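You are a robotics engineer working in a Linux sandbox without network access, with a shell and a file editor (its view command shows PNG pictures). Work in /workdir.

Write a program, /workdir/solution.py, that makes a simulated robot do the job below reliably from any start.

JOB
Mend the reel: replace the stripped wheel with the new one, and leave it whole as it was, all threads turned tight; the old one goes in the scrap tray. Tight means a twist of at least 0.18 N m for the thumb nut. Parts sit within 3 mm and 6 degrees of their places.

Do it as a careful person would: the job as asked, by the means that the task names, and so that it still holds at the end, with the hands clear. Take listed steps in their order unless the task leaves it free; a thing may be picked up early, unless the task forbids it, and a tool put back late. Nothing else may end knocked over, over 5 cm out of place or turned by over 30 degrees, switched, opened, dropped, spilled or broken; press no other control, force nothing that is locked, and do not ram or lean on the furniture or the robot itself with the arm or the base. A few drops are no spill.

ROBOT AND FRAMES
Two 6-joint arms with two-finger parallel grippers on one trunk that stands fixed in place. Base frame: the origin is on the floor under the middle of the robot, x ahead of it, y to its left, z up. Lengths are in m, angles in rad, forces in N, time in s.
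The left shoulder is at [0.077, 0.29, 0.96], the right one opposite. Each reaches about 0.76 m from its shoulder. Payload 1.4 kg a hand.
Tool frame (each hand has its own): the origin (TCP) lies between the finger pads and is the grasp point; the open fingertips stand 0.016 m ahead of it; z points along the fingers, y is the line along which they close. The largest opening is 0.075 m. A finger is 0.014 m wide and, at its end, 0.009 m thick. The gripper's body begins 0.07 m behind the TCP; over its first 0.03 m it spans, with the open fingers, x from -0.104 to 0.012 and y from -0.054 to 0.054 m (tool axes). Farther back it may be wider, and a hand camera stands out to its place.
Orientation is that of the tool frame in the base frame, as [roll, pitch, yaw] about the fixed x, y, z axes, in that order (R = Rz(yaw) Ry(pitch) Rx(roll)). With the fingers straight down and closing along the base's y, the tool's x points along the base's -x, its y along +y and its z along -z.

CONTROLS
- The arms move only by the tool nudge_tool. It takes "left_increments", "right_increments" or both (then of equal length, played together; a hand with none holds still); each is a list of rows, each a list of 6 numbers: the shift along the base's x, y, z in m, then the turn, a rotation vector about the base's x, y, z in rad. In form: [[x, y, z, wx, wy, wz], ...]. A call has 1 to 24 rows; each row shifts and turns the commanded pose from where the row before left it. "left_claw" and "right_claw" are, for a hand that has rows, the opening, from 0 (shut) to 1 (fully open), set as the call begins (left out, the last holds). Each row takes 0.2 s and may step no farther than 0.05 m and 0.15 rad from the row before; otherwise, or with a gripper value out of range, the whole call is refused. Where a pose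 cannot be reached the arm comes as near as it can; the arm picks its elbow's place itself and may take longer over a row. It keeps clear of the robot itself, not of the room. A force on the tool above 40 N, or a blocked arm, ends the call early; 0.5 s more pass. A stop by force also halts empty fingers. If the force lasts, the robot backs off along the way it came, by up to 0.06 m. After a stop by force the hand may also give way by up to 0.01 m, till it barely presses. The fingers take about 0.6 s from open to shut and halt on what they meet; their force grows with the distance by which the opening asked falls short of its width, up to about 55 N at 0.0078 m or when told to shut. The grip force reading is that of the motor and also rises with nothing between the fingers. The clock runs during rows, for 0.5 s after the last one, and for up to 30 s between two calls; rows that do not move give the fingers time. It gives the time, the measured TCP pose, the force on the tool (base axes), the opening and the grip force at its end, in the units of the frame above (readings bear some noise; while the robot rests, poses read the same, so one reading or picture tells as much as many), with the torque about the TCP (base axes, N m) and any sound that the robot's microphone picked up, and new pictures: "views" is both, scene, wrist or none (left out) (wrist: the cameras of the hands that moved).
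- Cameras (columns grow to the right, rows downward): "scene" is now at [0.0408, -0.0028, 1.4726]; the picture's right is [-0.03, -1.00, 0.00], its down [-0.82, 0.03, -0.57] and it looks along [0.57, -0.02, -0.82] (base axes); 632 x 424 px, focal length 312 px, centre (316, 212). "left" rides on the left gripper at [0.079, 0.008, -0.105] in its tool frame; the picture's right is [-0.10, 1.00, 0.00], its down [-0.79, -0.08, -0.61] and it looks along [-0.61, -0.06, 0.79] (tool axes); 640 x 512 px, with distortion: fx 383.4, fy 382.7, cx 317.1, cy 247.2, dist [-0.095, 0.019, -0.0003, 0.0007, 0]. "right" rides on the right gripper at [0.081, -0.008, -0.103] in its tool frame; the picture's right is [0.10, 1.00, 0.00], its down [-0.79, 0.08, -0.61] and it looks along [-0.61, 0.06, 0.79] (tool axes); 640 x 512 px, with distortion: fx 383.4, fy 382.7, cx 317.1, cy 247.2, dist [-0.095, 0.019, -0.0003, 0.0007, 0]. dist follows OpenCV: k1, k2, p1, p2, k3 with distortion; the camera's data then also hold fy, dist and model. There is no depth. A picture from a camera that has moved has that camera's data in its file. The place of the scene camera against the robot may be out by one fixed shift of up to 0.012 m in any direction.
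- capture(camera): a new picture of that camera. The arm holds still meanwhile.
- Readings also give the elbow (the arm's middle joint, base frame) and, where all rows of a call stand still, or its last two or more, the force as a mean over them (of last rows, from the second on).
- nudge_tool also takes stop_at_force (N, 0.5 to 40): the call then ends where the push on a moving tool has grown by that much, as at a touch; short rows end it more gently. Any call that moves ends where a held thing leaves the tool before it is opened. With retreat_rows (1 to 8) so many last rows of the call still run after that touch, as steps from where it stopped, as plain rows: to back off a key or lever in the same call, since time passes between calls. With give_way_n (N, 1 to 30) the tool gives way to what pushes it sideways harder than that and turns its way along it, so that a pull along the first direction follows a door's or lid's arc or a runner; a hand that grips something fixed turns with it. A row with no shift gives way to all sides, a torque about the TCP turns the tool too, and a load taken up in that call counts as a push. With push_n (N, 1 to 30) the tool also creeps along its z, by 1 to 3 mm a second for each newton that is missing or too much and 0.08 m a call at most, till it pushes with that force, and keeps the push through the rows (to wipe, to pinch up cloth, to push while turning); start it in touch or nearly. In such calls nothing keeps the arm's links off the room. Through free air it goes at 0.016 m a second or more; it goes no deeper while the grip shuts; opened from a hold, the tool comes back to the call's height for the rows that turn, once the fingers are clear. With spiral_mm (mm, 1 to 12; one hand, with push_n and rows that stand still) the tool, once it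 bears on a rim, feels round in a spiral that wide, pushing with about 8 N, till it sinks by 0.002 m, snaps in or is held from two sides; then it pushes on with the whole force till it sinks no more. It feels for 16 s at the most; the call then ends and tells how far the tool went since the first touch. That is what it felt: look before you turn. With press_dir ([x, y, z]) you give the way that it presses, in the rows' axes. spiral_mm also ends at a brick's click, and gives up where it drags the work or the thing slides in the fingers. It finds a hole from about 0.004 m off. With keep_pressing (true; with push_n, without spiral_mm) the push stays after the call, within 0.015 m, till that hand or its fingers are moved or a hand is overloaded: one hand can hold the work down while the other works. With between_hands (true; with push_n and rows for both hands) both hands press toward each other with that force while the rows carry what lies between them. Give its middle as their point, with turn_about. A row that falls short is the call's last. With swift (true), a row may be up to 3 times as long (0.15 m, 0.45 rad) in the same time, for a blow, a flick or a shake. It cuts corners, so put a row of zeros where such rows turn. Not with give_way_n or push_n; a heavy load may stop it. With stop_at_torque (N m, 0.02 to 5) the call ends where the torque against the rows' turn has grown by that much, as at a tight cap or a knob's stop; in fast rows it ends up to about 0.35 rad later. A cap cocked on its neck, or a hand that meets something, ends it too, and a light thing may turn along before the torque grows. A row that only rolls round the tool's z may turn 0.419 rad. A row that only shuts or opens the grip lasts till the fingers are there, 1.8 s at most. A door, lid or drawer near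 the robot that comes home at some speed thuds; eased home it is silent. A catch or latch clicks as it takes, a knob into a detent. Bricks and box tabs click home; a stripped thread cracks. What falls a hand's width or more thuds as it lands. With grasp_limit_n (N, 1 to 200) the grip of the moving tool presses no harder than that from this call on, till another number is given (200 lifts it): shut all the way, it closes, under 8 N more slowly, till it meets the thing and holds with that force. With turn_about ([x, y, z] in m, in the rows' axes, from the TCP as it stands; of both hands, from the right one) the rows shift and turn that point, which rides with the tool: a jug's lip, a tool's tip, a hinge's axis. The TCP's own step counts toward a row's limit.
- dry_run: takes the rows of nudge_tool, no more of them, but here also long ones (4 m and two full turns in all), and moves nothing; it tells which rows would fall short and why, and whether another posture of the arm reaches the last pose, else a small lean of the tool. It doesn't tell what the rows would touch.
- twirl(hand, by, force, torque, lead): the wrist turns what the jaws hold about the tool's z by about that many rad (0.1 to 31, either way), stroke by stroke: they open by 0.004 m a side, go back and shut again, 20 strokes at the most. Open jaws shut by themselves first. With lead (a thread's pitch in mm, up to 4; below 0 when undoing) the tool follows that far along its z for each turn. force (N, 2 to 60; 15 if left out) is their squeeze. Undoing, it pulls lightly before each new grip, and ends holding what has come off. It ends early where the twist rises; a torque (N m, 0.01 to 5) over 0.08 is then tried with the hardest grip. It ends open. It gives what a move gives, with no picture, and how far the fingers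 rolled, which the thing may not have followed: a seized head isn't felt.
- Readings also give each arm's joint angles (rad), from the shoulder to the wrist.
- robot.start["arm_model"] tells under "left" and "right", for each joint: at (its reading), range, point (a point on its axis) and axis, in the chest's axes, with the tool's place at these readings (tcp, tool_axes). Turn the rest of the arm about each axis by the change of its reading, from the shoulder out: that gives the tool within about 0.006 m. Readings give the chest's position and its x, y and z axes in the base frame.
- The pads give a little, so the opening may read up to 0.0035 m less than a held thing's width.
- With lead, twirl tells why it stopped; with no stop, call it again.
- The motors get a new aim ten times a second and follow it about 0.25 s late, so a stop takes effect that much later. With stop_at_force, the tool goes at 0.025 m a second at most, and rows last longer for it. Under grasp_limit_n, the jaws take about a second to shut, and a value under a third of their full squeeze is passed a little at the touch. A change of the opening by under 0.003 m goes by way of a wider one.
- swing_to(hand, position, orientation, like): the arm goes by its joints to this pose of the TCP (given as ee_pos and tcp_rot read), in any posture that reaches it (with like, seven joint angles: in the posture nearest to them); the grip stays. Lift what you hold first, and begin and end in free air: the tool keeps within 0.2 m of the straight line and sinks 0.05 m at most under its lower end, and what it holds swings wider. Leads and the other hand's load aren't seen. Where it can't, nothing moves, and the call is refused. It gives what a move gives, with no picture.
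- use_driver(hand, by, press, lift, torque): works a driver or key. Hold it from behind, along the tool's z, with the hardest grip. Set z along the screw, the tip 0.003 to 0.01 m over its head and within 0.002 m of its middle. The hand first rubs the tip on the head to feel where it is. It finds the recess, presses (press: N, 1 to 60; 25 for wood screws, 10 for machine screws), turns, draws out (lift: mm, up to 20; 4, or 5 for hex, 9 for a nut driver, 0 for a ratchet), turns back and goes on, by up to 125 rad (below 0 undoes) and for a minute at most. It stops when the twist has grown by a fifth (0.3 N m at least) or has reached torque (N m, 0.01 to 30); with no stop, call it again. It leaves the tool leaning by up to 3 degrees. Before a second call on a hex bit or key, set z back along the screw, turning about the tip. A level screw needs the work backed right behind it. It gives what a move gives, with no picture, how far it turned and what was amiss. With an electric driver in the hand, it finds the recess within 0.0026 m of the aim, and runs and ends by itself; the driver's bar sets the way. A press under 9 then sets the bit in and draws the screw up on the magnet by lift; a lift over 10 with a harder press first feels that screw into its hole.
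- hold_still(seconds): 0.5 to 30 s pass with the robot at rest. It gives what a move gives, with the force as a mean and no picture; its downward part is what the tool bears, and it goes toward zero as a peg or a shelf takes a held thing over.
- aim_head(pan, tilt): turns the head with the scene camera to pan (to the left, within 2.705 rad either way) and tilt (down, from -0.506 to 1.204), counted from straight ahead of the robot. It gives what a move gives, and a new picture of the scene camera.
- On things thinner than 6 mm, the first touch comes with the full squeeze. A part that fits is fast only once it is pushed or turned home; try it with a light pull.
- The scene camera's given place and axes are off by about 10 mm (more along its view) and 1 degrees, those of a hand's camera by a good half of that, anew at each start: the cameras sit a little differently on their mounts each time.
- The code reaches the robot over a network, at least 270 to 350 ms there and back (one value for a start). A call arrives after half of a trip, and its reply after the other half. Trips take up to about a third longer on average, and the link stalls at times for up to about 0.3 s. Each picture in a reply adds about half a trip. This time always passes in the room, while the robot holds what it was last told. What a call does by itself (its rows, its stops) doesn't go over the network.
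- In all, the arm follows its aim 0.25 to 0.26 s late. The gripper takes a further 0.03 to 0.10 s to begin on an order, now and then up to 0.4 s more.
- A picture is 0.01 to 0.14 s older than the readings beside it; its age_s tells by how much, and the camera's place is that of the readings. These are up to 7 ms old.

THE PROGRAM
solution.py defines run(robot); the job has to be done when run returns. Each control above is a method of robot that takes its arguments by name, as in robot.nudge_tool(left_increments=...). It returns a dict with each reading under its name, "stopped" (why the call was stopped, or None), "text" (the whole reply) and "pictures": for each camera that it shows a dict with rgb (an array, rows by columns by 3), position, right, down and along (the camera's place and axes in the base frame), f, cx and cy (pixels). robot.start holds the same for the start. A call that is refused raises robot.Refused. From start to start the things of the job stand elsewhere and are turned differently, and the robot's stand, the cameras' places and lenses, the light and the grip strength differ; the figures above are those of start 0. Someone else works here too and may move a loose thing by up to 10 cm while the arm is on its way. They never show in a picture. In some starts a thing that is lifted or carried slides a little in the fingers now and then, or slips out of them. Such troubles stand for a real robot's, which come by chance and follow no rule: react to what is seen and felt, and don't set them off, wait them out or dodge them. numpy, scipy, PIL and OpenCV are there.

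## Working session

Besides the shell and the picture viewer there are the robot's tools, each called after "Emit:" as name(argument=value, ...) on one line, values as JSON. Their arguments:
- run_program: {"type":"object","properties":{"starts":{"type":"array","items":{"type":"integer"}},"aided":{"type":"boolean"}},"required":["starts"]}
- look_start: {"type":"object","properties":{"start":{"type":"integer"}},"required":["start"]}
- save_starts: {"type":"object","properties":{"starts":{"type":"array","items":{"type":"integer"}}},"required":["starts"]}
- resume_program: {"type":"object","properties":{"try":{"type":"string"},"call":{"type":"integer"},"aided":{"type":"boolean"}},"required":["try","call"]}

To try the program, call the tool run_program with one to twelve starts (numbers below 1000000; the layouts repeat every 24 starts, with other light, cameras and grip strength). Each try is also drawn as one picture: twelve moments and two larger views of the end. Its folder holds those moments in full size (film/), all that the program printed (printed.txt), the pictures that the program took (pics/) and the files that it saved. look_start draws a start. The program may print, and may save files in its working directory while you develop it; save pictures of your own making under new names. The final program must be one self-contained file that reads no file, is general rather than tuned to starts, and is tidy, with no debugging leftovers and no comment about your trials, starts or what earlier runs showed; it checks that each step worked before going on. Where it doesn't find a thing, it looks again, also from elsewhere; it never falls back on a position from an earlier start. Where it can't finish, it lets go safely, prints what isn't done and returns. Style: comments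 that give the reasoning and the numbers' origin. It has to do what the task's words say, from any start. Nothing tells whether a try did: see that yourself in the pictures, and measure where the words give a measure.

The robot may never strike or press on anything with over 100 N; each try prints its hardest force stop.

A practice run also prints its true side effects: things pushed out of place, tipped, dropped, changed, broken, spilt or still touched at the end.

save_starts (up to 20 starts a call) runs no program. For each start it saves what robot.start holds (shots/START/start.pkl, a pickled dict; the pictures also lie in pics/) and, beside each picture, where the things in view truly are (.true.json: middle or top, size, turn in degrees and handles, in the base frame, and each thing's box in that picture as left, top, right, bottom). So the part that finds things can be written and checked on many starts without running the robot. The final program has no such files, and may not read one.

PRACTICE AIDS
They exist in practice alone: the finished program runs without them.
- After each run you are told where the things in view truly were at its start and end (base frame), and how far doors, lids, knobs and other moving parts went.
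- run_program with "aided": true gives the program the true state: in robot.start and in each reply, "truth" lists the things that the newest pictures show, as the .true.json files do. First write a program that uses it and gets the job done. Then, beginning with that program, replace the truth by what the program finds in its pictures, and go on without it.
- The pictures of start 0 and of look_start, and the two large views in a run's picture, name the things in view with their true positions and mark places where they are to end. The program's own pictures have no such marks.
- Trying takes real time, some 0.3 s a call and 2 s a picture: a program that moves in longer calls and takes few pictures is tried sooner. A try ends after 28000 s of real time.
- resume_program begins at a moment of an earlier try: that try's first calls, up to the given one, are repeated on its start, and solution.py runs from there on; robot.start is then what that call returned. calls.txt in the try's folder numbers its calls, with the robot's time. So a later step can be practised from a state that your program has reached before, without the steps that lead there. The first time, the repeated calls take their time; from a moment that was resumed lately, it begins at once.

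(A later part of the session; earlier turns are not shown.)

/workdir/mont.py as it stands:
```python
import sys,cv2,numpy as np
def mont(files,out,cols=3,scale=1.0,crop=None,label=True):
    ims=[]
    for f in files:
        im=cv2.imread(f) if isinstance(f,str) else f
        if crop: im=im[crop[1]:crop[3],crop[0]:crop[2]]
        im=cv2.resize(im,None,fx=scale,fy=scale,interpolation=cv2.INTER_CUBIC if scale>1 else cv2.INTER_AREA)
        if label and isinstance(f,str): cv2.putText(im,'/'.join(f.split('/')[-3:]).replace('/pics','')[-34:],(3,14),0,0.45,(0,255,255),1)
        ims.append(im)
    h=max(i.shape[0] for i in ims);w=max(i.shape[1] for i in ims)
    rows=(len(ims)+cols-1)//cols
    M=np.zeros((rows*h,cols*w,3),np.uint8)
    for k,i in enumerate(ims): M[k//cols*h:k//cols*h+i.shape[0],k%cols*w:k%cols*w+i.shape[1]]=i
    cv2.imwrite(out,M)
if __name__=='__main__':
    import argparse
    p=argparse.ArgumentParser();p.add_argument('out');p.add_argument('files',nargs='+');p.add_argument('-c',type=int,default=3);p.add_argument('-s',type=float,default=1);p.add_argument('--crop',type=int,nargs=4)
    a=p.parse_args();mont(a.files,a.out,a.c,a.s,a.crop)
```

View /workdir/v/a.png

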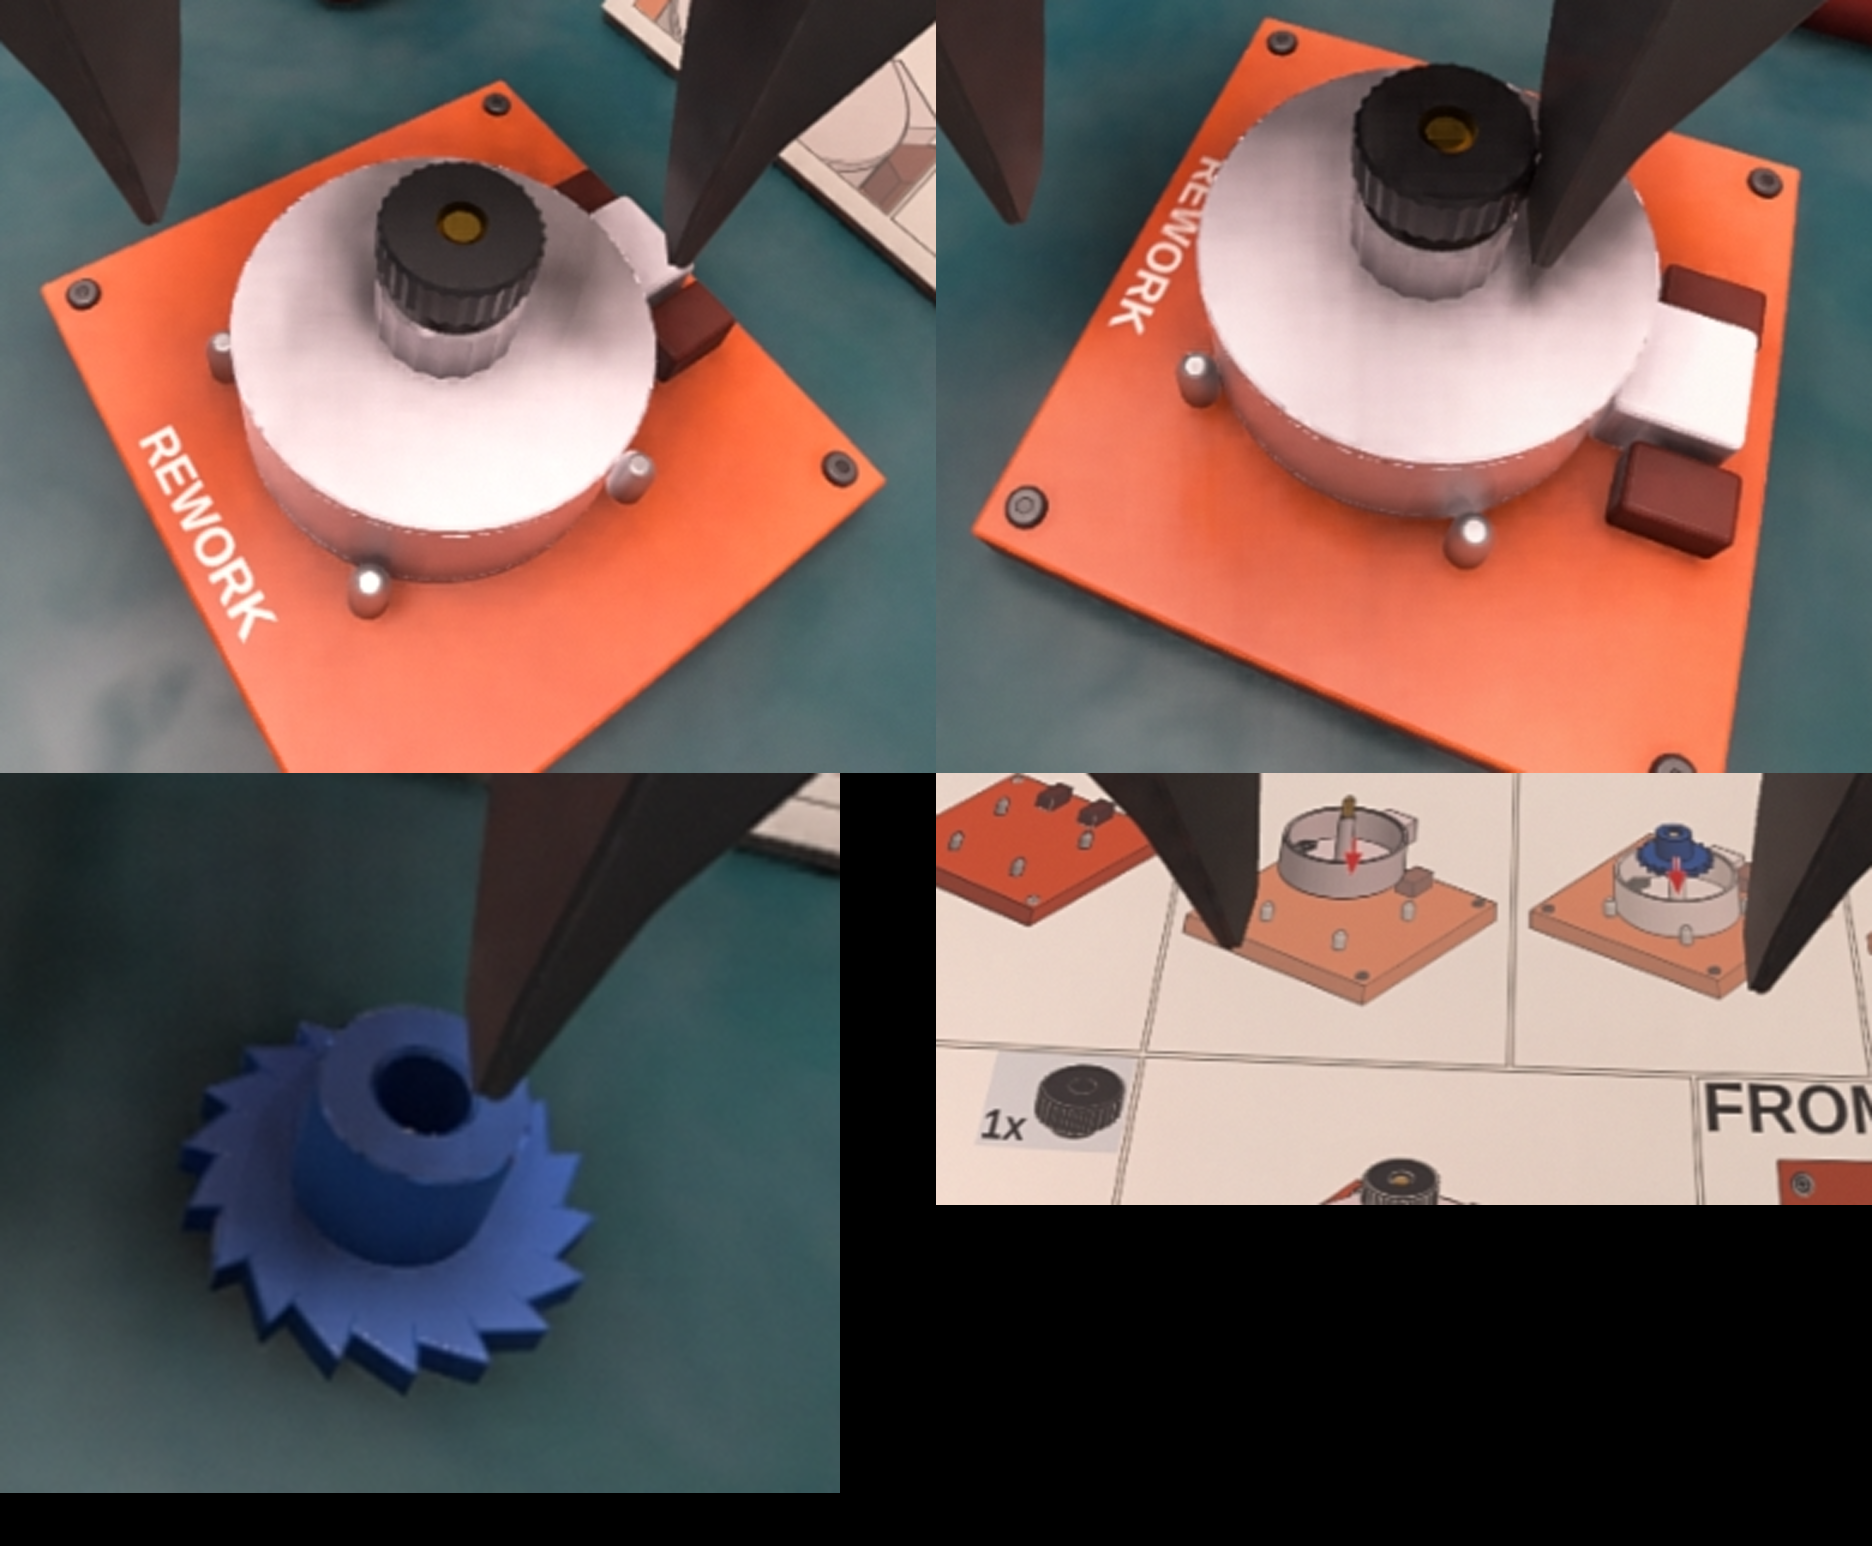

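View /workdir/v/b.png

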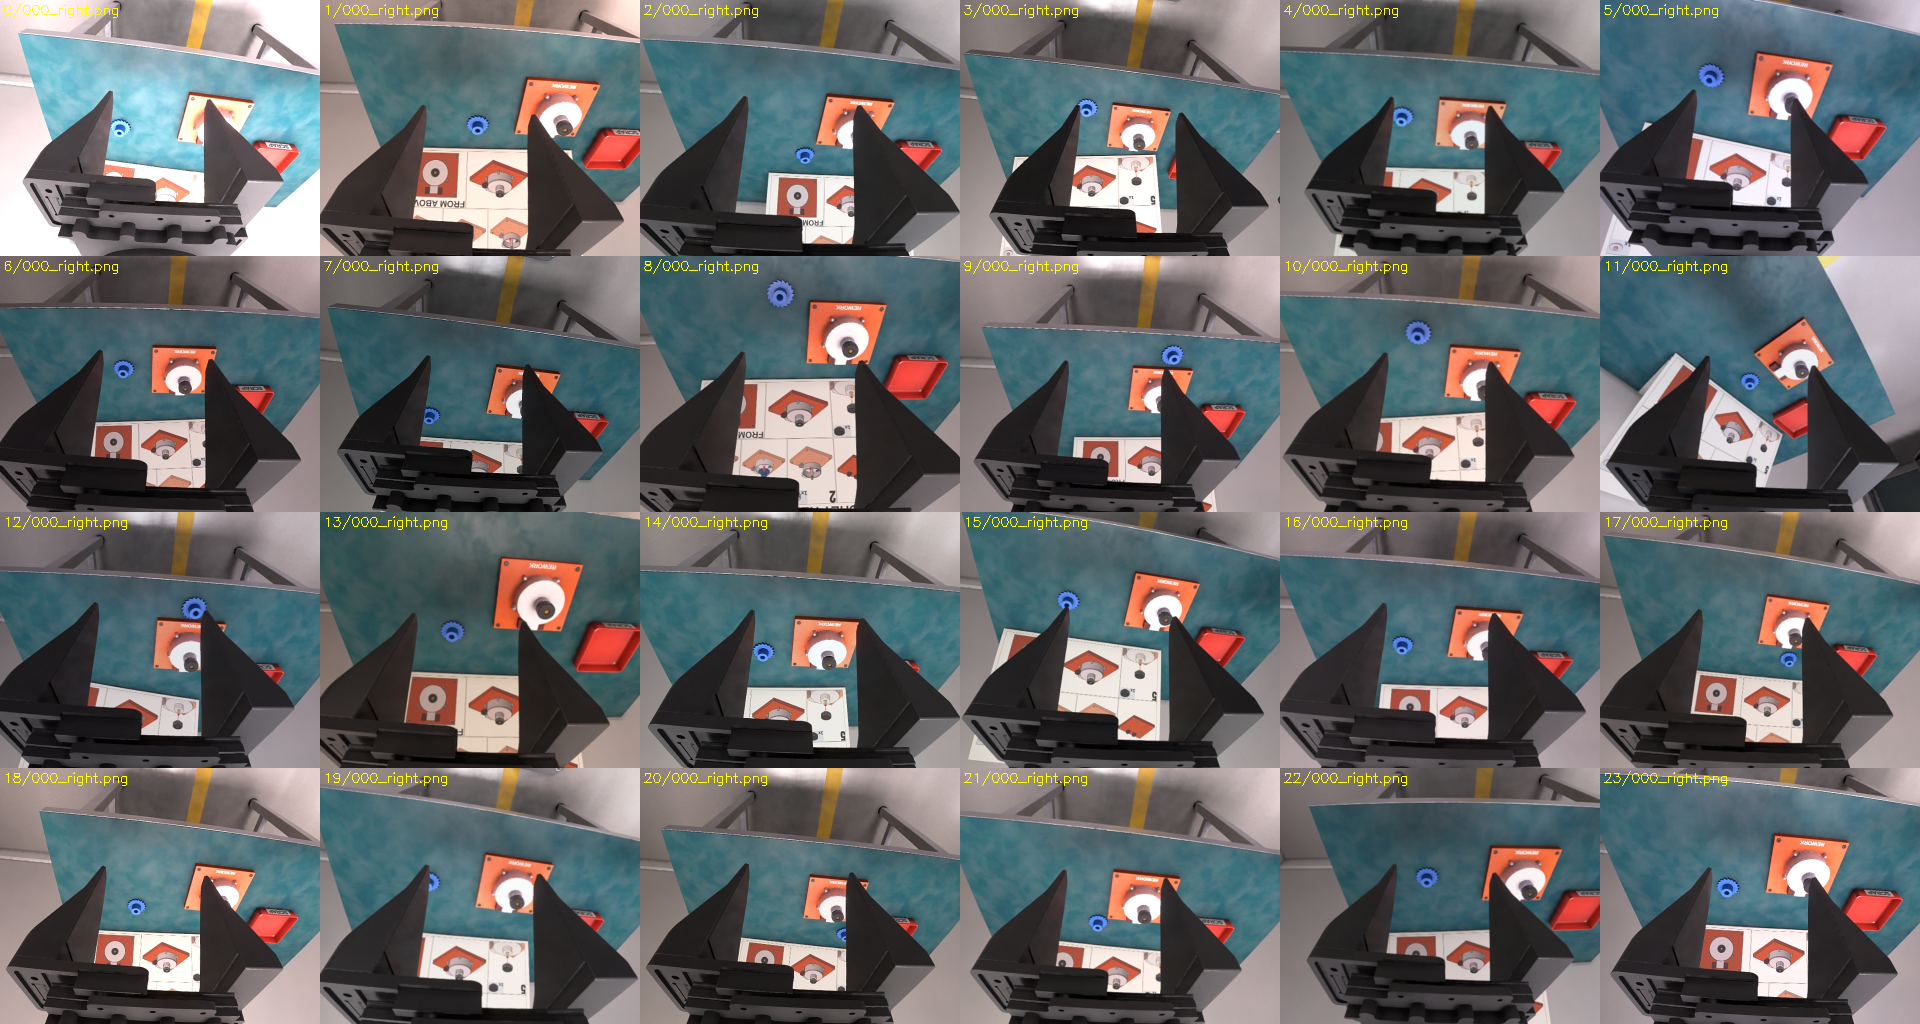

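```bash
cd /workdir; python3 - <<'E'
import pickle,numpy as np
from kin import *
np.set_printoptions(precision=4,suppress=True,linewidth=200)
for s in range(0,24,2):
    st=pickle.load(open(f'shots/{s}/start.pkl','rb'))
    for h in ('left','right'):
        c=st['pictures'][h];R=Rot.from_euler('xyz',st[h+'_tcp_rot']).as_matrix();p=np.array(st[h+'_ee_pos'])
        print(s,h,R.T@(c['position']-p),R.T@c['along'],R.T@c['right'],c['f'],c['fy'],c['cx'],c['cy'],c['dist'][:2],c['rgb'].shape)
    c=st['pictures']['scene'];print('   ',c['position'],c['f'],c['cx'],c['cy'],c['rgb'].shape,'dist' in c)
E
cat > solution.py <<'E'
import numpy as np, pickle
from scipy.spatial.transform import Rotation as Rot
DOWN=np.diag([-1.,1,-1])
np.set_printoptions(precision=2,suppress=True,linewidth=200)
def run(robot):
    st={'r':robot.start}; log=[('start',None,robot.start)]
    def pose(h):
        r=st['r']; return np.array(r[h+'_ee_pos']),Rot.from_euler('xyz',r[h+'_tcp_rot']).as_matrix()
    cmd={h:pose(h) for h in ('left','right')}
    def go(h,p,R,views='none',claw=None,step=0.03,hold=2,**k):
        p0,R0=cmd[h]; d=np.array(p)-p0; w=Rot.from_matrix(R@R0.T).as_rotvec()
        n=int(max(np.ceil(np.linalg.norm(d)/step),np.ceil(np.linalg.norm(w)/0.1),1))
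        kw={h+'_increments':[list(np.r_[d,w]/n)]*n+[[0]*6]*hold}
        if claw is not None: kw[h+'_claw']=claw
        st['r']=robot.nudge_tool(views=views,**kw,**k)
        cmd[h]=(np.array(p,float),R)
        p1,R1=pose(h)
        log.append(('go',(h,p,R),st['r']))
        print(h,np.array(p)*1000,'err',(p1-p)*1000,np.degrees(Rot.from_matrix(R1@R.T).as_rotvec()),st['r'][h+'_force'],st['r']['stopped'],st['r'][h+'_joint angles'],st['r'][h+'_width'])
        return st['r']
    Ry=lambda a:Rot.from_euler('y',a,degrees=True).as_matrix()
    Rx=lambda a:Rot.from_euler('x',a,degrees=True).as_matrix()
    Rz=lambda a:Rot.from_euler('z',a,degrees=True).as_matrix()
    go('left',[0.28,0.35,1.0],DOWN)
    go('right',[0.28,-0.35,1.0],DOWN,'scene')
    c=np.array([0.39,-0.17,0.86])
    go('right',c+[0,0,0.05],DOWN)
    go('right',c,DOWN,'wrist')
    for i in range(3): go('right',c,DOWN)
    p=c.copy()
    for ax in range(3):
        print('axis',ax)
        for s in [1]*8+[-1]*12+[1]*4:
            p[ax]+=s*0.001; go('right',p,DOWN,hold=0)
    for cl in (0.0,0.15,0.3,0.45,0.6,0.8,1):
        go('right',c,DOWN,'wrist',claw=cl,hold=4)
    for yaw in (-90,-60,-30,0,30,60,90,120):
        R=Rz(yaw)@DOWN
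        go('right',c,R,'wrist')
        go('right',c+Rz(yaw)@[-0.04,0,0.03],R,'wrist')
    go('right',c,DOWN,'wrist')
    go('right',c+[0,0,-0.02],DOWN,'wrist')
    go('right',c+[0,0,-0.04],DOWN,'wrist')
    go('right',c,DOWN,'wrist')
    pickle.dump(log,open('log.pkl','wb'))
E
```

```text
0 left [ 0.0799  0.0086 -0.1044] [-0.6087 -0.0593  0.7912] [-0.0971  0.9953 -0.0002] 383.4 382.7 317.1 247.2 [-0.095  0.019] (512, 640, 3)
0 right [ 0.0817 -0.0068 -0.1032] [-0.6089  0.0585  0.791 ] [ 0.0955  0.9955 -0.0001] 383.4 382.7 317.1 247.2 [-0.095  0.019] (512, 640, 3)
    [ 0.0408 -0.0028  1.4726] 311.8 316.0 212.0 (424, 632, 3) False
2 left [ 0.0785  0.007  -0.1044] [-0.6092 -0.0613  0.7905] [-0.099   0.9951  0.0007] 383.4 382.7 317.1 247.2 [-0.095  0.019] (512, 640, 3)
2 right [ 0.0786 -0.0086 -0.1049] [-0.6104  0.058   0.79  ] [0.0964 0.9954 0.0015] 383.4 382.7 317.1 247.2 [-0.095  0.019] (512, 640, 3)
    [0.0412 0.0073 1.4733] 321.8 316.0 212.0 (424, 632, 3) False
4 left [ 0.0781  0.0067 -0.104 ] [-0.6113 -0.059   0.7892] [-0.0977  0.9952 -0.0014] 383.4 382.7 317.1 247.2 [-0.095  0.019] (512, 640, 3)
4 right [ 0.0783 -0.0084 -0.1049] [-0.6108  0.0593  0.7897] [ 0.0968  0.9953 -0.    ] 383.4 382.7 317.1 247.2 [-0.095  0.019] (512, 640, 3)
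    [ 0.0395 -0.0096  1.4717] 258.7 316.0 212.0 (424, 632, 3) False
6 left [ 0.0802  0.0089 -0.1042] [-0.6084 -0.0607  0.7913] [-0.097   0.9953  0.0018] 383.4 382.7 317.1 247.2 [-0.095  0.019] (512, 640, 3)
6 right [ 0.0802 -0.0069 -0.1048] [-0.609   0.0598  0.791 ] [0.0994 0.995  0.0013] 383.4 382.7 317.1 247.2 [-0.095  0.019] (512, 640, 3)
    [ 0.0404 -0.0079  1.4725] 285.9 316.0 212.0 (424, 632, 3) False
8 left [ 0.0804  0.0076 -0.1046] [-0.6082 -0.0594  0.7915] [-0.0987  0.9951 -0.0013] 383.4 382.7 317.1 247.2 [-0.095  0.019] (512, 640, 3)
8 right [ 0.0808 -0.0082 -0.1046] [-0.6083  0.0602  0.7914] [ 0.0969  0.9953 -0.0013] 383.4 382.7 317.1 247.2 [-0.095  0.019] (512, 640, 3)
    [ 0.0249 -0.0328  1.4643] 269.9 316.0 212.0 (424, 632, 3) False
10 left [ 0.0791  0.0069 -0.1043] [-0.6098 -0.0601  0.7903] [-0.0975  0.9953  0.0006] 383.4 382.7 317.1 247.2 [-0.095  0.019] (512, 640, 3)
10 right [ 0.0791 -0.0088 -0.105 ] [-0.6089  0.0605  0.7909] [ 0.099   0.9951 -0.0001] 383.4 382.7 317.1 247.2 [-0.095  0.019] (512, 640, 3)
    [ 0.0377 -0.0046  1.4695] 319.0 316.0 212.0 (424, 632, 3) False
12 left [ 0.0781  0.0079 -0.1044] [-0.6089 -0.0587  0.7911] [-0.0969  0.9953 -0.0007] 383.4 382.7 317.1 247.2 [-0.095  0.019] (512, 640, 3)
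12 right [ 0.0782 -0.0076 -0.1052] [-0.6082  0.0603  0.7915] [ 0.0979  0.9952 -0.0007] 383.4 382.7 317.1 247.2 [-0.095  0.019] (512, 640, 3)
    [0.0363 0.0149 1.4694] 281.3 316.0 212.0 (424, 632, 3) False
14 left [ 0.0809  0.0082 -0.1043] [-0.6094 -0.0614  0.7905] [-0.0981  0.9952  0.0016] 383.4 382.7 317.1 247.2 [-0.095  0.019] (512, 640, 3)
14 right [ 0.0801 -0.0076 -0.1051] [-0.609   0.0575  0.7911] [0.0962 0.9954 0.0017] 383.4 382.7 317.1 247.2 [-0.095  0.019] (512, 640, 3)
    [ 0.0387 -0.0141  1.4716] 299.3 316.0 212.0 (424, 632, 3) False
16 left [ 0.0779  0.0083 -0.1042] [-0.6104 -0.0576  0.79  ] [-0.0972  0.9953 -0.0026] 383.4 382.7 317.1 247.2 [-0.095  0.019] (512, 640, 3)
16 right [ 0.0781 -0.0076 -0.105 ] [-0.6107  0.0612  0.7895] [ 0.0978  0.9952 -0.0014] 383.4 382.7 317.1 247.2 [-0.095  0.019] (512, 640, 3)
    [ 0.0236 -0.0129  1.4584] 251.7 316.0 212.0 (424, 632, 3) False
18 left [ 0.0789  0.0068 -0.1045] [-0.6086 -0.0605  0.7911] [-0.0983  0.9951  0.0005] 383.4 382.7 317.1 247.2 [-0.095  0.019] (512, 640, 3)
18 right [ 0.0789 -0.0086 -0.1049] [-0.6094  0.0596  0.7906] [ 0.097   0.9953 -0.0002] 383.4 382.7 317.1 247.2 [-0.095  0.019] (512, 640, 3)
    [0.0409 0.0013 1.4726] 316.6 316.0 212.0 (424, 632, 3) False
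20 left [ 0.0794  0.0065 -0.104 ] [-0.6094 -0.0612  0.7904] [-0.099   0.9951  0.0009] 383.4 382.7 317.1 247.2 [-0.095  0.019] (512, 640, 3)
20 right [ 0.0793 -0.0086 -0.1049] [-0.6085  0.058   0.7915] [0.0959 0.9953 0.0007] 383.4 382.7 317.1 247.2 [-0.095  0.019] (512, 640, 3)
    [0.0339 0.0293 1.4707] 279.3 316.0 212.0 (424, 632, 3) False
22 left [ 0.0795  0.0063 -0.1044] [-0.6106 -0.0608  0.7896] [-0.1005  0.995  -0.001 ] 383.4 382.7 317.1 247.2 [-0.095  0.019] (512, 640, 3)
22 right [ 0.0793 -0.0092 -0.1049] [-0.6103  0.0586  0.7899] [ 0.0947  0.9956 -0.0009] 383.4 382.7 317.1 247.2 [-0.095  0.019] (512, 640, 3)
    [ 0.0375 -0.0173  1.4709] 312.5 316.0 212.0 (424, 632, 3) False
```

Emit:
run_program(starts=[5], aided=true)

```text
start 5: the program ran to its end; ended at 160 s after 106 calls; force stops 0; side effects: none; picture: runs/005_start5/film.png
truly, at the start (base frame, m): reel case middle [0.401, -0.17, 0.785], turned -90.0 degrees; new wheel middle [0.386, -0.32, 0.752], turned 152.0 degrees; reel lid middle [0.39, -0.17, 0.79], turned -90.0 degrees; thumb nut middle [0.39, -0.17, 0.809], turned -90.0 degrees; scrap tray top [0.5, 0.02, 0.744], turned -90.0 degrees; scrap tray middle [0.5, 0.02, 0.755], turned -90.0 degrees; leaflet middle [0.651, -0.281, 0.873], turned -100.0 degrees
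truly, at the end (base frame, m): reel case middle [0.401, -0.17, 0.785], turned -90.0 degrees; new wheel middle [0.386, -0.32, 0.752], turned 152.0 degrees; reel lid middle [0.39, -0.17, 0.79], turned -90.0 degrees; thumb nut middle [0.39, -0.17, 0.809], turned -90.0 degrees; scrap tray top [0.5, 0.02, 0.744], turned -90.0 degrees; scrap tray middle [0.5, 0.02, 0.755], turned -90.0 degrees; leaflet middle [0.651, -0.281, 0.873], turned -100.0 degrees
12] 0.0751
right [ 370.   -135.36  890.  ] err [-3.4  -1.54 -8.1 ] [-0.34  1.16  0.21] [-0.2, 0.2, -1.8] None [0.363, 0.384, 0.0, 1.763, 1.018, 1.569, 1.407] 0.0751
right [ 390. -170.  860.] err [-2.5  0.6  1. ] [ 0.08 -0.05 -0.11] [-0.9, 0.9, 0.5] None [0.288, 0.497, 0.0, 1.681, 0.962, 1.569, 0.813] 0.0751
right [ 355.36 -150.    890.  ] err [ 2.24 -0.4  -2.  ] [0.14 0.05 0.4 ] [4.3, 1.2, 0.5] None [0.363, 0.384, 0.0, 1.735, 1.023, 1.569, 0.88] 0.0751
right [ 390. -170.  860.] err [-2.9  1.8  1.9] [ 0.09 -0.   -0.21] [-2.4, 0.4, -0.3] None [0.34, 0.541, 0.0, 1.611, 0.99, 1.569, 0.346] 0.0751
right [ 350. -170.  890.] err [ 2.7 -1.1 -1. ] [ 0.21 -0.29  0.09] [3.9, 0.7, -0.4] None [0.365, 0.382, 0.0, 1.733, 1.021, 1.569, 0.363] 0.0751
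right [ 390. -170.  860.] err [-1.4 -1.6  2.6] [ 0.08 -0.09 -0.52] [-1.0, -0.5, 0.4] None [0.387, 0.548, 0.0, 1.595, 0.997, 1.571, -0.127] 0.0751
right [ 355.36 -190.    890.  ] err [ 3.04  3.8  -1.4 ] [ 0.03 -0.12 -0.23] [4.3, 2.5, 0.8] None [0.382, 0.394, 0.0, 1.717, 1.028, 1.571, -0.136] 0.0751
right [ 390. -170.  860.] err [-2.3 -3.3  2.8] [-0.11  0.04 -0.61] [-3.6, -2.8, -0.2] None [0.44, 0.517, 0.0, 1.644, 0.983, 1.573, -0.597] 0.0751
right [ 370.   -204.64  890.  ] err [ 2.3   1.44 -1.9 ] [-0.05 -0.08 -0.21] [3.5, 2.2, 0.2] None [0.384, 0.387, 0.0, 1.73, 1.023, 1.573, -0.66] 0.0751
right [ 390. -170.  860.] err [-1.7 -2.4  4.1] [ 0.    0.02 -0.58] [-1.7, -1.0, 0.4] None [0.48, 0.456, 0.0, 1.731, 0.955, 1.571, -1.079] 0.0751
right [ 390. -210.  890.] err [ 0.9  2.2 -1.8] [-0.11  0.09 -0.3 ] [2.7, 1.5, -0.6] None [0.391, 0.38, 0.0, 1.738, 1.025, 1.573, -1.175] 0.0751
right [ 390. -170.  860.] err [ 1.7 -0.3  4.8] [ 0.3  -0.53 -0.68] [-0.9, -1.0, 1.1] None [0.496, 0.382, 0.0, 1.834, 0.913, 1.571, -1.585] 0.0751
right [ 410.   -204.64  890.  ] err [-2.9  -1.76 -8.3 ] [-0.49  1.08 -0.33] [-0.4, 0.8, -2.0] None [0.386, 0.38, 0.0, 1.766, 1.018, 1.571, -1.703] 0.0751
right [ 390. -170.  860.] err [-1.8  1.   0.9] [ 0.09 -0.11  0.89] [2.4, 1.0, 0.0] None [0.34, 0.545, 0.0, 1.607, 0.988, 1.571, 0.325] 0.0751
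right [ 390. -170.  840.] err [-0.2  0.6  6.6] [ 0.27 -0.63  0.78] [0.0, -0.7, -0.3] None [0.339, 0.56, 0.0, 1.642, 0.927, 1.571, 0.325] 0.0751
right [ 390. -170.  820.] err [0.9 1.2 7. ] [ 0.27 -0.69  0.78] [0.3, 0.3, 1.6] None [0.337, 0.595, 0.0, 1.672, 0.862, 1.571, 0.325] 0.0751
right [ 390. -170.  860.] err [-5.2 -1.1 -5.9] [-0.33  1.09  0.84] [-3.6, -0.9, -1.1] None [0.337, 0.56, 0.0, 1.616, 0.986, 1.571, 0.325] 0.0751
```

```bash
cd /workdir; cat runs/005_start5/printed.txt | cut -c1-200 | head -90; ls runs/005_start5
```

```text
left [ 280.  350. 1000.] err [-1.4  1.6 -0.1] [0.78 0.12 0.09] [-3.2, -1.8, -2.1] None [-0.187, -0.017, 0.0, 1.765, 1.393, 1.585, -0.183] 0.0749
right [ 280. -350. 1000.] err [-0.8  1.7 -5.6] [ 0.09  0.86 -0.32] [-0.3, 0.8, -1.1] None [-0.183, -0.003, 0.0, 1.775, 1.386, 1.571, -0.176] 0.0751
right [ 390. -170.  910.] err [-3.1 -2.   0.4] [0.32 0.17 0.03] [-4.7, -2.1, -1.2] None [0.33, 0.49, 0.0, 1.491, 1.164, 1.566, 0.33] 0.0751
right [ 390. -170.  860.] err [2.4 0.1 7.1] [ 0.61 -0.69 -0.03] [0.4, 0.0, 1.4] None [0.33, 0.538, 0.0, 1.592, 0.998, 1.566, 0.33] 0.0751
right [ 390. -170.  860.] err [2.3 0.1 7. ] [ 0.61 -0.69 -0.03] [0.1, -1.0, 1.0] None [0.33, 0.538, 0.0, 1.592, 0.998, 1.566, 0.33] 0.0751
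right [ 390. -170.  860.] err [2.2 0.1 6.9] [ 0.61 -0.57 -0.03] [0.2, -0.5, 1.3] None [0.33, 0.538, 0.0, 1.592, 0.998, 1.566, 0.33] 0.0751
right [ 390. -170.  860.] err [2.1 0.1 6.8] [ 0.61 -0.57 -0.03] [0.3, -0.7, 1.4] None [0.33, 0.538, 0.0, 1.592, 0.998, 1.566, 0.33] 0.0751
axis 0
right [ 391. -170.  860.] err [1.1 0.1 6.7] [ 0.61 -0.57 -0.03] [0.3, -0.4, 0.3] None [0.33, 0.538, 0.0, 1.593, 0.998, 1.566, 0.33] 0.0751
right [ 392. -170.  860.] err [-0.4 -0.2  5.4] [ 0.49 -0.4  -0.02] [-3.0, -0.5, 0.5] None [0.33, 0.541, 0.0, 1.592, 0.998, 1.566, 0.33] 0.0751
right [ 393. -170.  860.] err [-1.7 -0.4  3.4] [ 0.38 -0.11  0.02] [-3.7, -0.4, 0.7] None [0.33, 0.548, 0.0, 1.592, 0.998, 1.566, 0.33] 0.0751
right [ 394. -170.  860.] err [-3.  -0.3  2.5] [ 0.26  0.11 -0.03] [-4.4, -2.6, 0.0] None [0.33, 0.552, 0.0, 1.592, 0.998, 1.566, 0.33] 0.0751
right [ 395. -170.  860.] err [-2.1  0.4  2.2] [ 0.44 -0.   -0.02] [-4.8, -1.2, -0.2] None [0.33, 0.557, 0.0, 1.585, 0.998, 1.566, 0.33] 0.0751
right [ 396. -170.  860.] err [-1.7  0.5  2.3] [ 0.44 -0.11 -0.02] [-4.6, -2.2, 0.0] None [0.33, 0.56, 0.0, 1.578, 0.998, 1.566, 0.33] 0.0751
right [ 397. -170.  860.] err [-1.8  1.   2. ] [ 0.43 -0.23 -0.03] [-4.1, -1.9, -0.2] None [0.33, 0.564, 0.0, 1.573, 1.0, 1.566, 0.33] 0.0751
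right [ 398. -170.  860.] err [-1.2  0.9  1.9] [ 0.43 -0.23 -0.09] [-4.6, -1.0, -0.4] None [0.33, 0.567, 0.0, 1.566, 1.002, 1.566, 0.33] 0.0751
right [ 397. -170.  860.] err [-0.1  1.2  2.1] [ 0.43 -0.29 -0.03] [1.2, -0.3, 0.2] None [0.33, 0.567, 0.0, 1.567, 1.0, 1.566, 0.33] 0.0751
right [ 396. -170.  860.] err [0.8 1.  2.2] [ 0.43 -0.29 -0.09] [2.9, 0.4, 0.3] None [0.33, 0.567, 0.0, 1.567, 1.0, 1.566, 0.33] 0.0751
right [ 395. -170.  860.] err [1.7 1.  2. ] [ 0.43 -0.29 -0.03] [0.6, 0.1, 0.1] None [0.33, 0.567, 0.0, 1.567, 1.0, 1.566, 0.33] 0.0751
right [ 394. -170.  860.] err [2.3 1.3 1.9] [ 0.43 -0.23 -0.03] [2.4, -0.3, 1.0] None [0.33, 0.567, 0.0, 1.567, 1.0, 1.566, 0.33] 0.0751
right [ 393. -170.  860.] err [1.2 0.8 0.5] [ 0.32  0.11 -0.02] [5.5, 1.1, 1.0] None [0.332, 0.565, 0.0, 1.576, 0.998, 1.566, 0.33] 0.0751
right [ 392. -170.  860.] err [ 0.5  0.7 -0.7] [0.21 0.29 0.02] [4.0, 0.6, 0.4] None [0.332, 0.565, 0.0, 1.581, 0.998, 1.566, 0.332] 0.0751
right [ 391. -170.  860.] err [-1.1 -0.2 -2.6] [ 0.09  0.69 -0.03] [4.9, 1.6, -0.2] None [0.332, 0.565, 0.0, 1.593, 0.995, 1.566, 0.332] 0.0751
right [ 390. -170.  860.] err [-1.3 -0.6 -3.1] [-0.03  0.8   0.02] [7.9, 1.4, -0.6] None [0.332, 0.562, 0.0, 1.599, 0.993, 1.566, 0.332] 0.0751
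right [ 389. -170.  860.] err [-0.5 -0.7 -3.5] [-0.03  0.86  0.02] [4.3, 0.6, -0.4] None [0.332, 0.564, 0.0, 1.6, 0.991, 1.566, 0.332] 0.0751
right [ 388. -170.  860.] err [-0.8 -1.  -2.9] [-0.03  0.86  0.02] [4.5, 0.8, -0.4] None [0.332, 0.557, 0.0, 1.607, 0.99, 1.566, 0.332] 0.0751
right [ 387. -170.  860.] err [-0.8 -0.6 -2.8] [-0.03  0.86  0.02] [5.1, 1.3, 0.0] None [0.333, 0.555, 0.0, 1.611, 0.99, 1.566, 0.333] 0.0751
right [ 386. -170.  860.] err [-1.2 -1.1 -3.3] [-0.03  0.86  0.02] [4.8, 0.5, -0.2] None [0.333, 0.552, 0.0, 1.62, 0.986, 1.566, 0.333] 0.0751
right [ 387. -170.  860.] err [-2.3 -1.3 -3.4] [0.02 1.03 0.02] [0.4, -0.3, -1.2] None [0.333, 0.552, 0.0, 1.62, 0.988, 1.566, 0.333] 0.0751
right [ 388. -170.  860.] err [-3.2 -1.1 -3.3] [0.02 0.92 0.02] [1.3, 0.6, -1.1] None [0.333, 0.552, 0.0, 1.62, 0.986, 1.566, 0.333] 0.0751
right [ 389. -170.  860.] err [-4.3 -1.1 -3.4] [0.02 1.03 0.02] [-5.1, -1.7, -1.6] None [0.335, 0.552, 0.0, 1.618, 0.988, 1.566, 0.333] 0.0751
right [ 390. -170.  860.] err [-3.6 -0.6 -2.2] [0.09 0.69 0.02] [-2.7, -1.8, -2.0] None [0.333, 0.552, 0.0, 1.613, 0.988, 1.566, 0.333] 0.0751
axis 1
right [ 390. -169.  860.] err [-3.5 -1.  -1.9] [0.09 0.57 0.02] [-2.0, -2.5, -0.7] None [0.335, 0.552, 0.0, 1.611, 0.988, 1.566, 0.335] 0.0751
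right [ 390. -168.  860.] err [-3.4 -1.8 -1.9] [0.09 0.57 0.02] [-2.3, -1.2, -0.9] None [0.335, 0.552, 0.0, 1.611, 0.988, 1.566, 0.335] 0.0751
right [ 390. -167.  860.] err [-3.2 -2.7 -1.7] [0.09 0.57 0.02] [-2.3, -1.1, -0.7] None [0.335, 0.552, 0.0, 1.611, 0.988, 1.566, 0.335] 0.0751
right [ 390. -166.  860.] err [-1.7 -1.5 -0.7] [0.21 0.29 0.03] [-4.7, -1.9, 0.1] None [0.34, 0.552, 0.0, 1.604, 0.988, 1.566, 0.339] 0.0751
right [ 390. -165.  860.] err [-2.4 -1.  -0.4] [0.21 0.17 0.09] [-2.9, -1.7, -0.7] None [0.344, 0.552, 0.0, 1.604, 0.988, 1.566, 0.342] 0.0751
right [ 390. -164.  860.] err [-2.7 -1.  -0.4] [0.21 0.17 0.09] [-3.4, -1.6, -0.7] None [0.347, 0.552, 0.0, 1.604, 0.988, 1.566, 0.346] 0.0751
right [ 390. -163.  860.] err [-2.9 -1.4 -0.4] [0.21 0.17 0.09] [-3.4, -2.4, -1.3] None [0.349, 0.552, 0.0, 1.604, 0.988, 1.566, 0.347] 0.0751
right [ 390. -162.  860.] err [-2.3 -1.1  0.1] [0.26 0.11 0.09] [-4.2, -1.9, -1.4] None [0.351, 0.552, 0.0, 1.599, 0.99, 1.566, 0.349] 0.0751
right [ 390. -163.  860.] err [-2.1 -0.3  0.1] [0.26 0.11 0.09] [-3.7, -1.9, 0.2] None [0.351, 0.552, 0.0, 1.599, 0.99, 1.566, 0.349] 0.0751
right [ 390. -164.  860.] err [-1.9  0.4  0.1] [0.26 0.11 0.03] [-3.3, -1.6, -1.0] None [0.349, 0.552, 0.0, 1.599, 0.99, 1.566, 0.349] 0.0751
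right [ 390. -165.  860.] err [-1.7  1.1  0.3] [0.26 0.   0.03] [-0.9, -0.6, 0.2] None [0.347, 0.552, 0.0, 1.599, 0.99, 1.566, 0.349] 0.0751
right [ 390. -166.  860.] err [-1.8  2.3  0.4] [0.26 0.   0.03] [-1.7, -2.3, -1.0] None [0.349, 0.552, 0.0, 1.599, 0.99, 1.566, 0.349] 0.0751
right [ 390. -167.  860.] err [-1.2  2.2  0.3] [ 0.32 -0.   -0.09] [-0.6, 0.4, 0.9] None [0.346, 0.552, 0.0, 1.599, 0.99, 1.566, 0.347] 0.0751
right [ 390. -168.  860.] err [-0.9  2.7  0.3] [ 0.32 -0.   -0.21] [0.7, -0.2, 0.4] None [0.344, 0.552, 0.0, 1.599, 0.99, 1.566, 0.347] 0.0751
right [ 390. -169.  860.] err [-0.7  3.4  0.4] [ 0.32 -0.   -0.21] [-0.6, 0.6, -0.7] None [0.344, 0.552, 0.0, 1.599, 0.99, 1.566, 0.347] 0.0751
right [ 390. -170.  860.] err [-0.5  3.6  0.4] [ 0.26 -0.   -0.32] [1.2, 0.6, 0.3] None [0.34, 0.552, 0.0, 1.599, 0.99, 1.566, 0.346] 0.0751
right [ 390. -171.  860.] err [-0.1  3.4  0.3] [ 0.26 -0.   -0.32] [0.7, 2.0, 0.9] None [0.337, 0.552, 0.0, 1.599, 0.99, 1.566, 0.342] 0.0751
right [ 390. -172.  860.] err [-0.1  4.3  0.3] [ 0.26 -0.   -0.32] [0.7, 1.2, 0.4] None [0.337, 0.552, 0.0, 1.599, 0.99, 1.566, 0.342] 0.0751
right [ 390. -173.  860.] err [0.1 4.5 0.3] [ 0.26 -0.   -0.32] [3.6, 1.9, 1.2] None [0.335, 0.552, 0.0, 1.6, 0.99, 1.566, 0.34] 0.0751
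right [ 390. -174.  860.] err [0.1 4.6 0.2] [ 0.26  0.11 -0.32] [2.0, 1.7, 1.0] None [0.333, 0.552, 0.0, 1.6, 0.99, 1.566, 0.339] 0.0751
right [ 390. -173.  860.] err [0.1 3.5 0.1] [ 0.26  0.11 -0.32] [2.6, 2.1, 0.1] None [0.333, 0.552, 0.0, 1.6, 0.99, 1.566, 0.339] 0.0751
right [ 390. -172.  860.] err [-0.2  2.8  0.2] [ 0.21  0.11 -0.32] [2.0, 1.3, 0.8] None [0.333, 0.552, 0.0, 1.6, 0.99, 1.566, 0.34] 0.0751
right [ 390. -171.  860.] err [-0.2  1.8  0.2] [ 0.21  0.11 -0.32] [-0.6, 0.9, -1.3] None [0.333, 0.552, 0.0, 1.6, 0.99, 1.566, 0.34] 0.0751
right [ 390. -170.  860.] err [-0.3  1.3  0.1] [ 0.21  0.11 -0.32] [0.8, -0.1, -0.5] None [0.335, 0.552, 0.0, 1.6, 0.99, 1.566, 0.34] 0.0751
axis 2
right [ 390. -170.  861.] err [-0.5  1.6 -0.8] [ 0.21  0.11 -0.21] [1.0, 0.1, 0.0] None [0.337, 0.552, 0.0, 1.6, 0.99, 1.566, 0.34] 0.0751
right [ 390. -170.  862.] err [-0.8  1.6 -1.7] [ 0.21  0.17 -0.21] [-0.3, 0.4, 0.0] None [0.337, 0.552, 0.0, 1.6, 0.991, 1.566, 0.34] 0.0751
right [ 390. -170.  863.] err [-1.2  0.6 -2.4] [ 0.21  0.29 -0.32] [0.9, 0.3, -1.0] None [0.335, 0.552, 0.0, 1.6, 0.993, 1.566, 0.339] 0.0751
right [ 390. -170.  864.] err [-2.   0.5 -3.4] [ 0.09  0.52 -0.32] [-0.5, -1.3, -1.1] None [0.335, 0.552, 0.0, 1.6, 0.997, 1.566, 0.34] 0.0751
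right [ 390. -170.  865.] err [-2.5  0.  -4.2] [ 0.04  0.69 -0.32] [-1.8, -0.9, -2.0] None [0.335, 0.552, 0.0, 1.6, 1.0, 1.566, 0.34] 0.0751
right [ 390. -170.  866.] err [-3.3  0.1 -5. ] [ 0.04  0.8  -0.21] [-5.6, -1.9, -1.6] None [0.335, 0.552, 0.0, 1.6, 1.004, 1.566, 0.34] 0.0751
right [ 390. -170.  867.] err [-3.3 -0.5 -5.4] [-0.09  0.92 -0.32] [-3.1, -1.3, -2.4] None [0.333, 0.552, 0.0, 1.597, 1.009, 1.566, 0.339] 0.0751
right [ 390. -170.  868.] err [-4.2 -0.2 -6. ] [-0.09  1.09 -0.26] [-1.5, -0.9, -1.5] None [0.335, 0.55, 0.0, 1.597, 1.012, 1.566, 0.34] 0.0751
right [ 390. -170.  867.] err [-3.5  0.  -4.9] [-0.09  1.03 -0.32] [-0.3, -1.0, -1.4] None [0.335, 0.552, 0.0, 1.597, 1.011, 1.566, 0.339] 0.0751
right [ 390. -170.  866.] err [-3.8  0.7 -3.9] [-0.09  0.92 -0.09] [-0.5, -0.9, 0.1] None [0.339, 0.552, 0.0, 1.595, 1.011, 1.566, 0.34] 0.0751
right [ 390. -170.  865.] err [-3.4  0.2 -2.6] [-0.03  0.92 -0.21] [2.4, 0.5, -0.8] None [0.337, 0.552, 0.0, 1.595, 1.011, 1.566, 0.34] 0.0751
right [ 390. -170.  864.] err [-3.4  0.7 -1.6] [-0.03  0.8  -0.09] [2.8, 0.7, -0.4] None [0.337, 0.55, 0.0, 1.595, 1.009, 1.566, 0.34] 0.0751
right [ 390. -170.  863.] err [-2.4  0.3 -1. ] [ 0.03  0.69 -0.32] [-1.0, -0.1, -0.7] None [0.335, 0.552, 0.0, 1.595, 1.007, 1.567, 0.339] 0.0751
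right [ 390. -170.  862.] err [-1.9  0.8  0. ] [ 0.09  0.52 -0.21] [-0.7, 0.1, 0.3] None [0.335, 0.552, 0.0, 1.595, 1.004, 1.567, 0.34] 0.0751
right [ 390. -170.  861.] err [-0.7  1.1  0.8] [ 0.21  0.17 -0.21] [1.8, 0.9, 1.0] None [0.335, 0.552, 0.0, 1.595, 0.998, 1.567, 0.34] 0.0751
right [ 390. -170.  860.] err [-0.7  1.   1.8] [ 0.21  0.29 -0.21] [0.4, 0.1, 0.0] None [0.335, 0.552, 0.0, 1.595, 0.998, 1.567, 0.34] 0.0751
right [ 390. -170.  859.] err [-0.1  2.1  2.1] [ 0.32 -0.   -0.21] [-1.2, -0.6, 1.8] None [0.337, 0.552, 0.0, 1.597, 0.993, 1.567, 0.34] 0.0751
right [ 390. -170.  858.] err [0.1 1.3 2.4] [ 0.32 -0.   -0.21] [0.9, -0.4, 0.6] None [0.335, 0.552, 0.0, 1.6, 0.988, 1.567, 0.339] 0.0751
right [ 390. -170.  857.] err [0.5 1.7 3.2] [ 0.32 -0.12 -0.21] [1.3, 0.8, 1.4] None [0.337, 0.552, 0.0, 1.6, 0.986, 1.567, 0.34] 0.0751
right [ 390. -170.  856.] err [0.4 1.7 4.2] [ 0.32 -0.12 -0.21] [0.9, 0.2, 1.1] None [0.337, 0.552, 0.0, 1.6, 0.986, 1.567, 0.34] 0.0751
right [ 390. -170.  857.] err [0.4 1.7 3.1] [ 0.32 -0.12 -0.21] [1.6, -0.4, 1.2] None [0.337, 0.552, 0.0, 1.6, 0.986, 1.567, 0.34] 0.0751
right [ 390. -170.  858.] err [0.3 1.6 2.3] [ 0.32 -0.12 -0.21] [1.9, 1.5, 1.0] None [0.337, 0.552, 0.0, 1.6, 0.986, 1.567, 0.34] 0.0751
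right [ 390. -170.  859.] err [0.2 1.6 1.1] [ 0.32 -0.12 -0.21] [0.5, 0.4, 0.9] None [0.337, 0.552, 0.0, 1.6, 0.986, 1.567, 0.34] 0.0751
right [ 390. -170.  860.] err [0.1 1.7 0.2] [ 0.32 -0.   -0.21] [-0.6, 1.1, 0.3] None [0.337, 0.552, 0.0, 1.6, 0.988, 1.567, 0.34] 0.0751
right [ 390. -170.  860.] err [-0.7  0.8  0.5] [ 0.21  0.23 -0.21] [0.1, 0.1, -1.0] None [0.335, 0.552, 0.0, 1.6, 0.991, 1.567, 0.339] 0.0001
right [ 390. -170.  860.] err [-0.8  0.9  0.5] [ 0.21  0.23 -0.21] [0.3, -1.1, -0.2] None [0.335, 0.552, 0.0, 1.6, 0.991, 1.567, 0.339] 0.0112
right [ 390. -170.  860.] err [-0.8  0.9  0.5] [ 0.21  0.23 -0.21] [-0.3, -1.2, 0.3] None [0.335, 0.552, 0.0, 1.6, 0.991, 1.567, 0.339] 0.0224
right [ 390. -170.  860.] err [-0.8  0.9  0.5] [ 0.21  0.23 -0.21] [-0.8, 0.5, 0.6] None [0.335, 0.552, 0.0, 1.6, 0.991, 1.567, 0.339] 0.0338
right [ 390. -170.  860.] err [-0.8  0.9  0.5] [ 0.21  0.23 -0.21] [0.9, 0.4, 0.5] None [0.335, 0.552, 0.0, 1.6, 0.991, 1.567, 0.339] 0.0451
right [ 390. -170.  860.] err [-0.8  0.9  0.5] [ 0.21  0.23 -0.21] [0.1, 0.4, -0.2] None [0.335, 0.552, 0.0, 1.6, 0.991, 1.567, 0.339] 0.0598
right [ 390. -170.  860.] err [-0.7  0.8  0.5] [ 0.21  0.23 -0.21] [0.0, 0.2, -0.3] None [0.335, 0.552, 0.0, 1.6, 0.991, 1.567, 0.339] 0.0751
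right [ 390. -170.  860.] err [-1.3 -0.4 -1.8] [-0.01  0.72  0.81] [3.4, 0.8, -0.5] None [0.253, 0.368, 0.0, 1.885, 0.901, 1.567, 1.808] 0.0751
calls.txt
film
film.png
log.pkl
pics
printed.txt
solution.py
```

```bash
cd /workdir; cat > camu.py <<'E'
import numpy as np, cv2, pickle
from kin import *
class Cam:
    def __init__(s,c,R=None,p=None):
        s.rgb=c['rgb']; s.K=np.array([[c['f'],0,c['cx']],[0,c.get('fy',c['f']),c['cy']],[0,0,1.]])
        s.d=np.array(c.get('dist',[0,0,0,0,0.]),float)
        s.R=Rot.from_matrix(np.array([c['right'],c['down'],c['along']]).T).as_matrix() if R is None else R
        s.p=np.array(c['position'],float) if p is None else p
    def proj(s,P):
        X=(np.asarray(P,float)-s.p)@s.R; x=X[...,0]/X[...,2]; y=X[...,1]/X[...,2]
        r2=x*x+y*y; k1,k2,p1,p2,k3=s.d; g=1+r2*(k1+r2*(k2+r2*k3))
        return np.stack([s.K[0,0]*(x*g+2*p1*x*y+p2*(r2+2*x*x))+s.K[0,2],s.K[1,1]*(y*g+p1*(r2+2*y*y)+2*p2*x*y)+s.K[1,2]],-1)
    def ray(s,uv):
        n=cv2.undistortPoints(np.asarray(uv,float).reshape(-1,1,2),s.K,s.d).reshape(-1,2)
        return np.c_[n,np.ones(len(n))]@s.R.T
    def onz(s,uv,z):
        r=s.ray(uv); return s.p+r*((z-s.p[2])/r[:,2])[:,None]
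    def ortho(s,c,z,half=0.1,res=0.0004,yaw=0):
        g=np.arange(-half,half,res); X,Y=np.meshgrid(-g,-g,indexing='ij')
        P=np.stack([X,Y,0*X],-1)@Rz(yaw).T+[c[0],c[1],z]
        uv=s.proj(P).astype(np.float32)
        return cv2.remap(s.rgb,uv[...,0],uv[...,1],cv2.INTER_CUBIC)
def save(n,im): cv2.imwrite(n,im[...,::-1])
E
python3 - <<'E'
from camu import *
from mont import mont
log=pickle.load(open('runs/005_start5/log.pkl','rb'))
P=[(a,r) for k,a,r in log if r.get('pictures') and 'right' in r['pictures']]
print(len(P))
mont([cv2.rotate(r['pictures']['right']['rgb'][...,::-1].copy(),cv2.ROTATE_180) for a,r in P[8:]],'v/a.png',5,0.6)
mont([Cam(r['pictures']['right']).ortho([0.39,-0.17],0.754,0.12,0.0006)[...,::-1].copy() for a,r in P[8:]],'v/b.png',5,0.95)
E
```

```text
29
```

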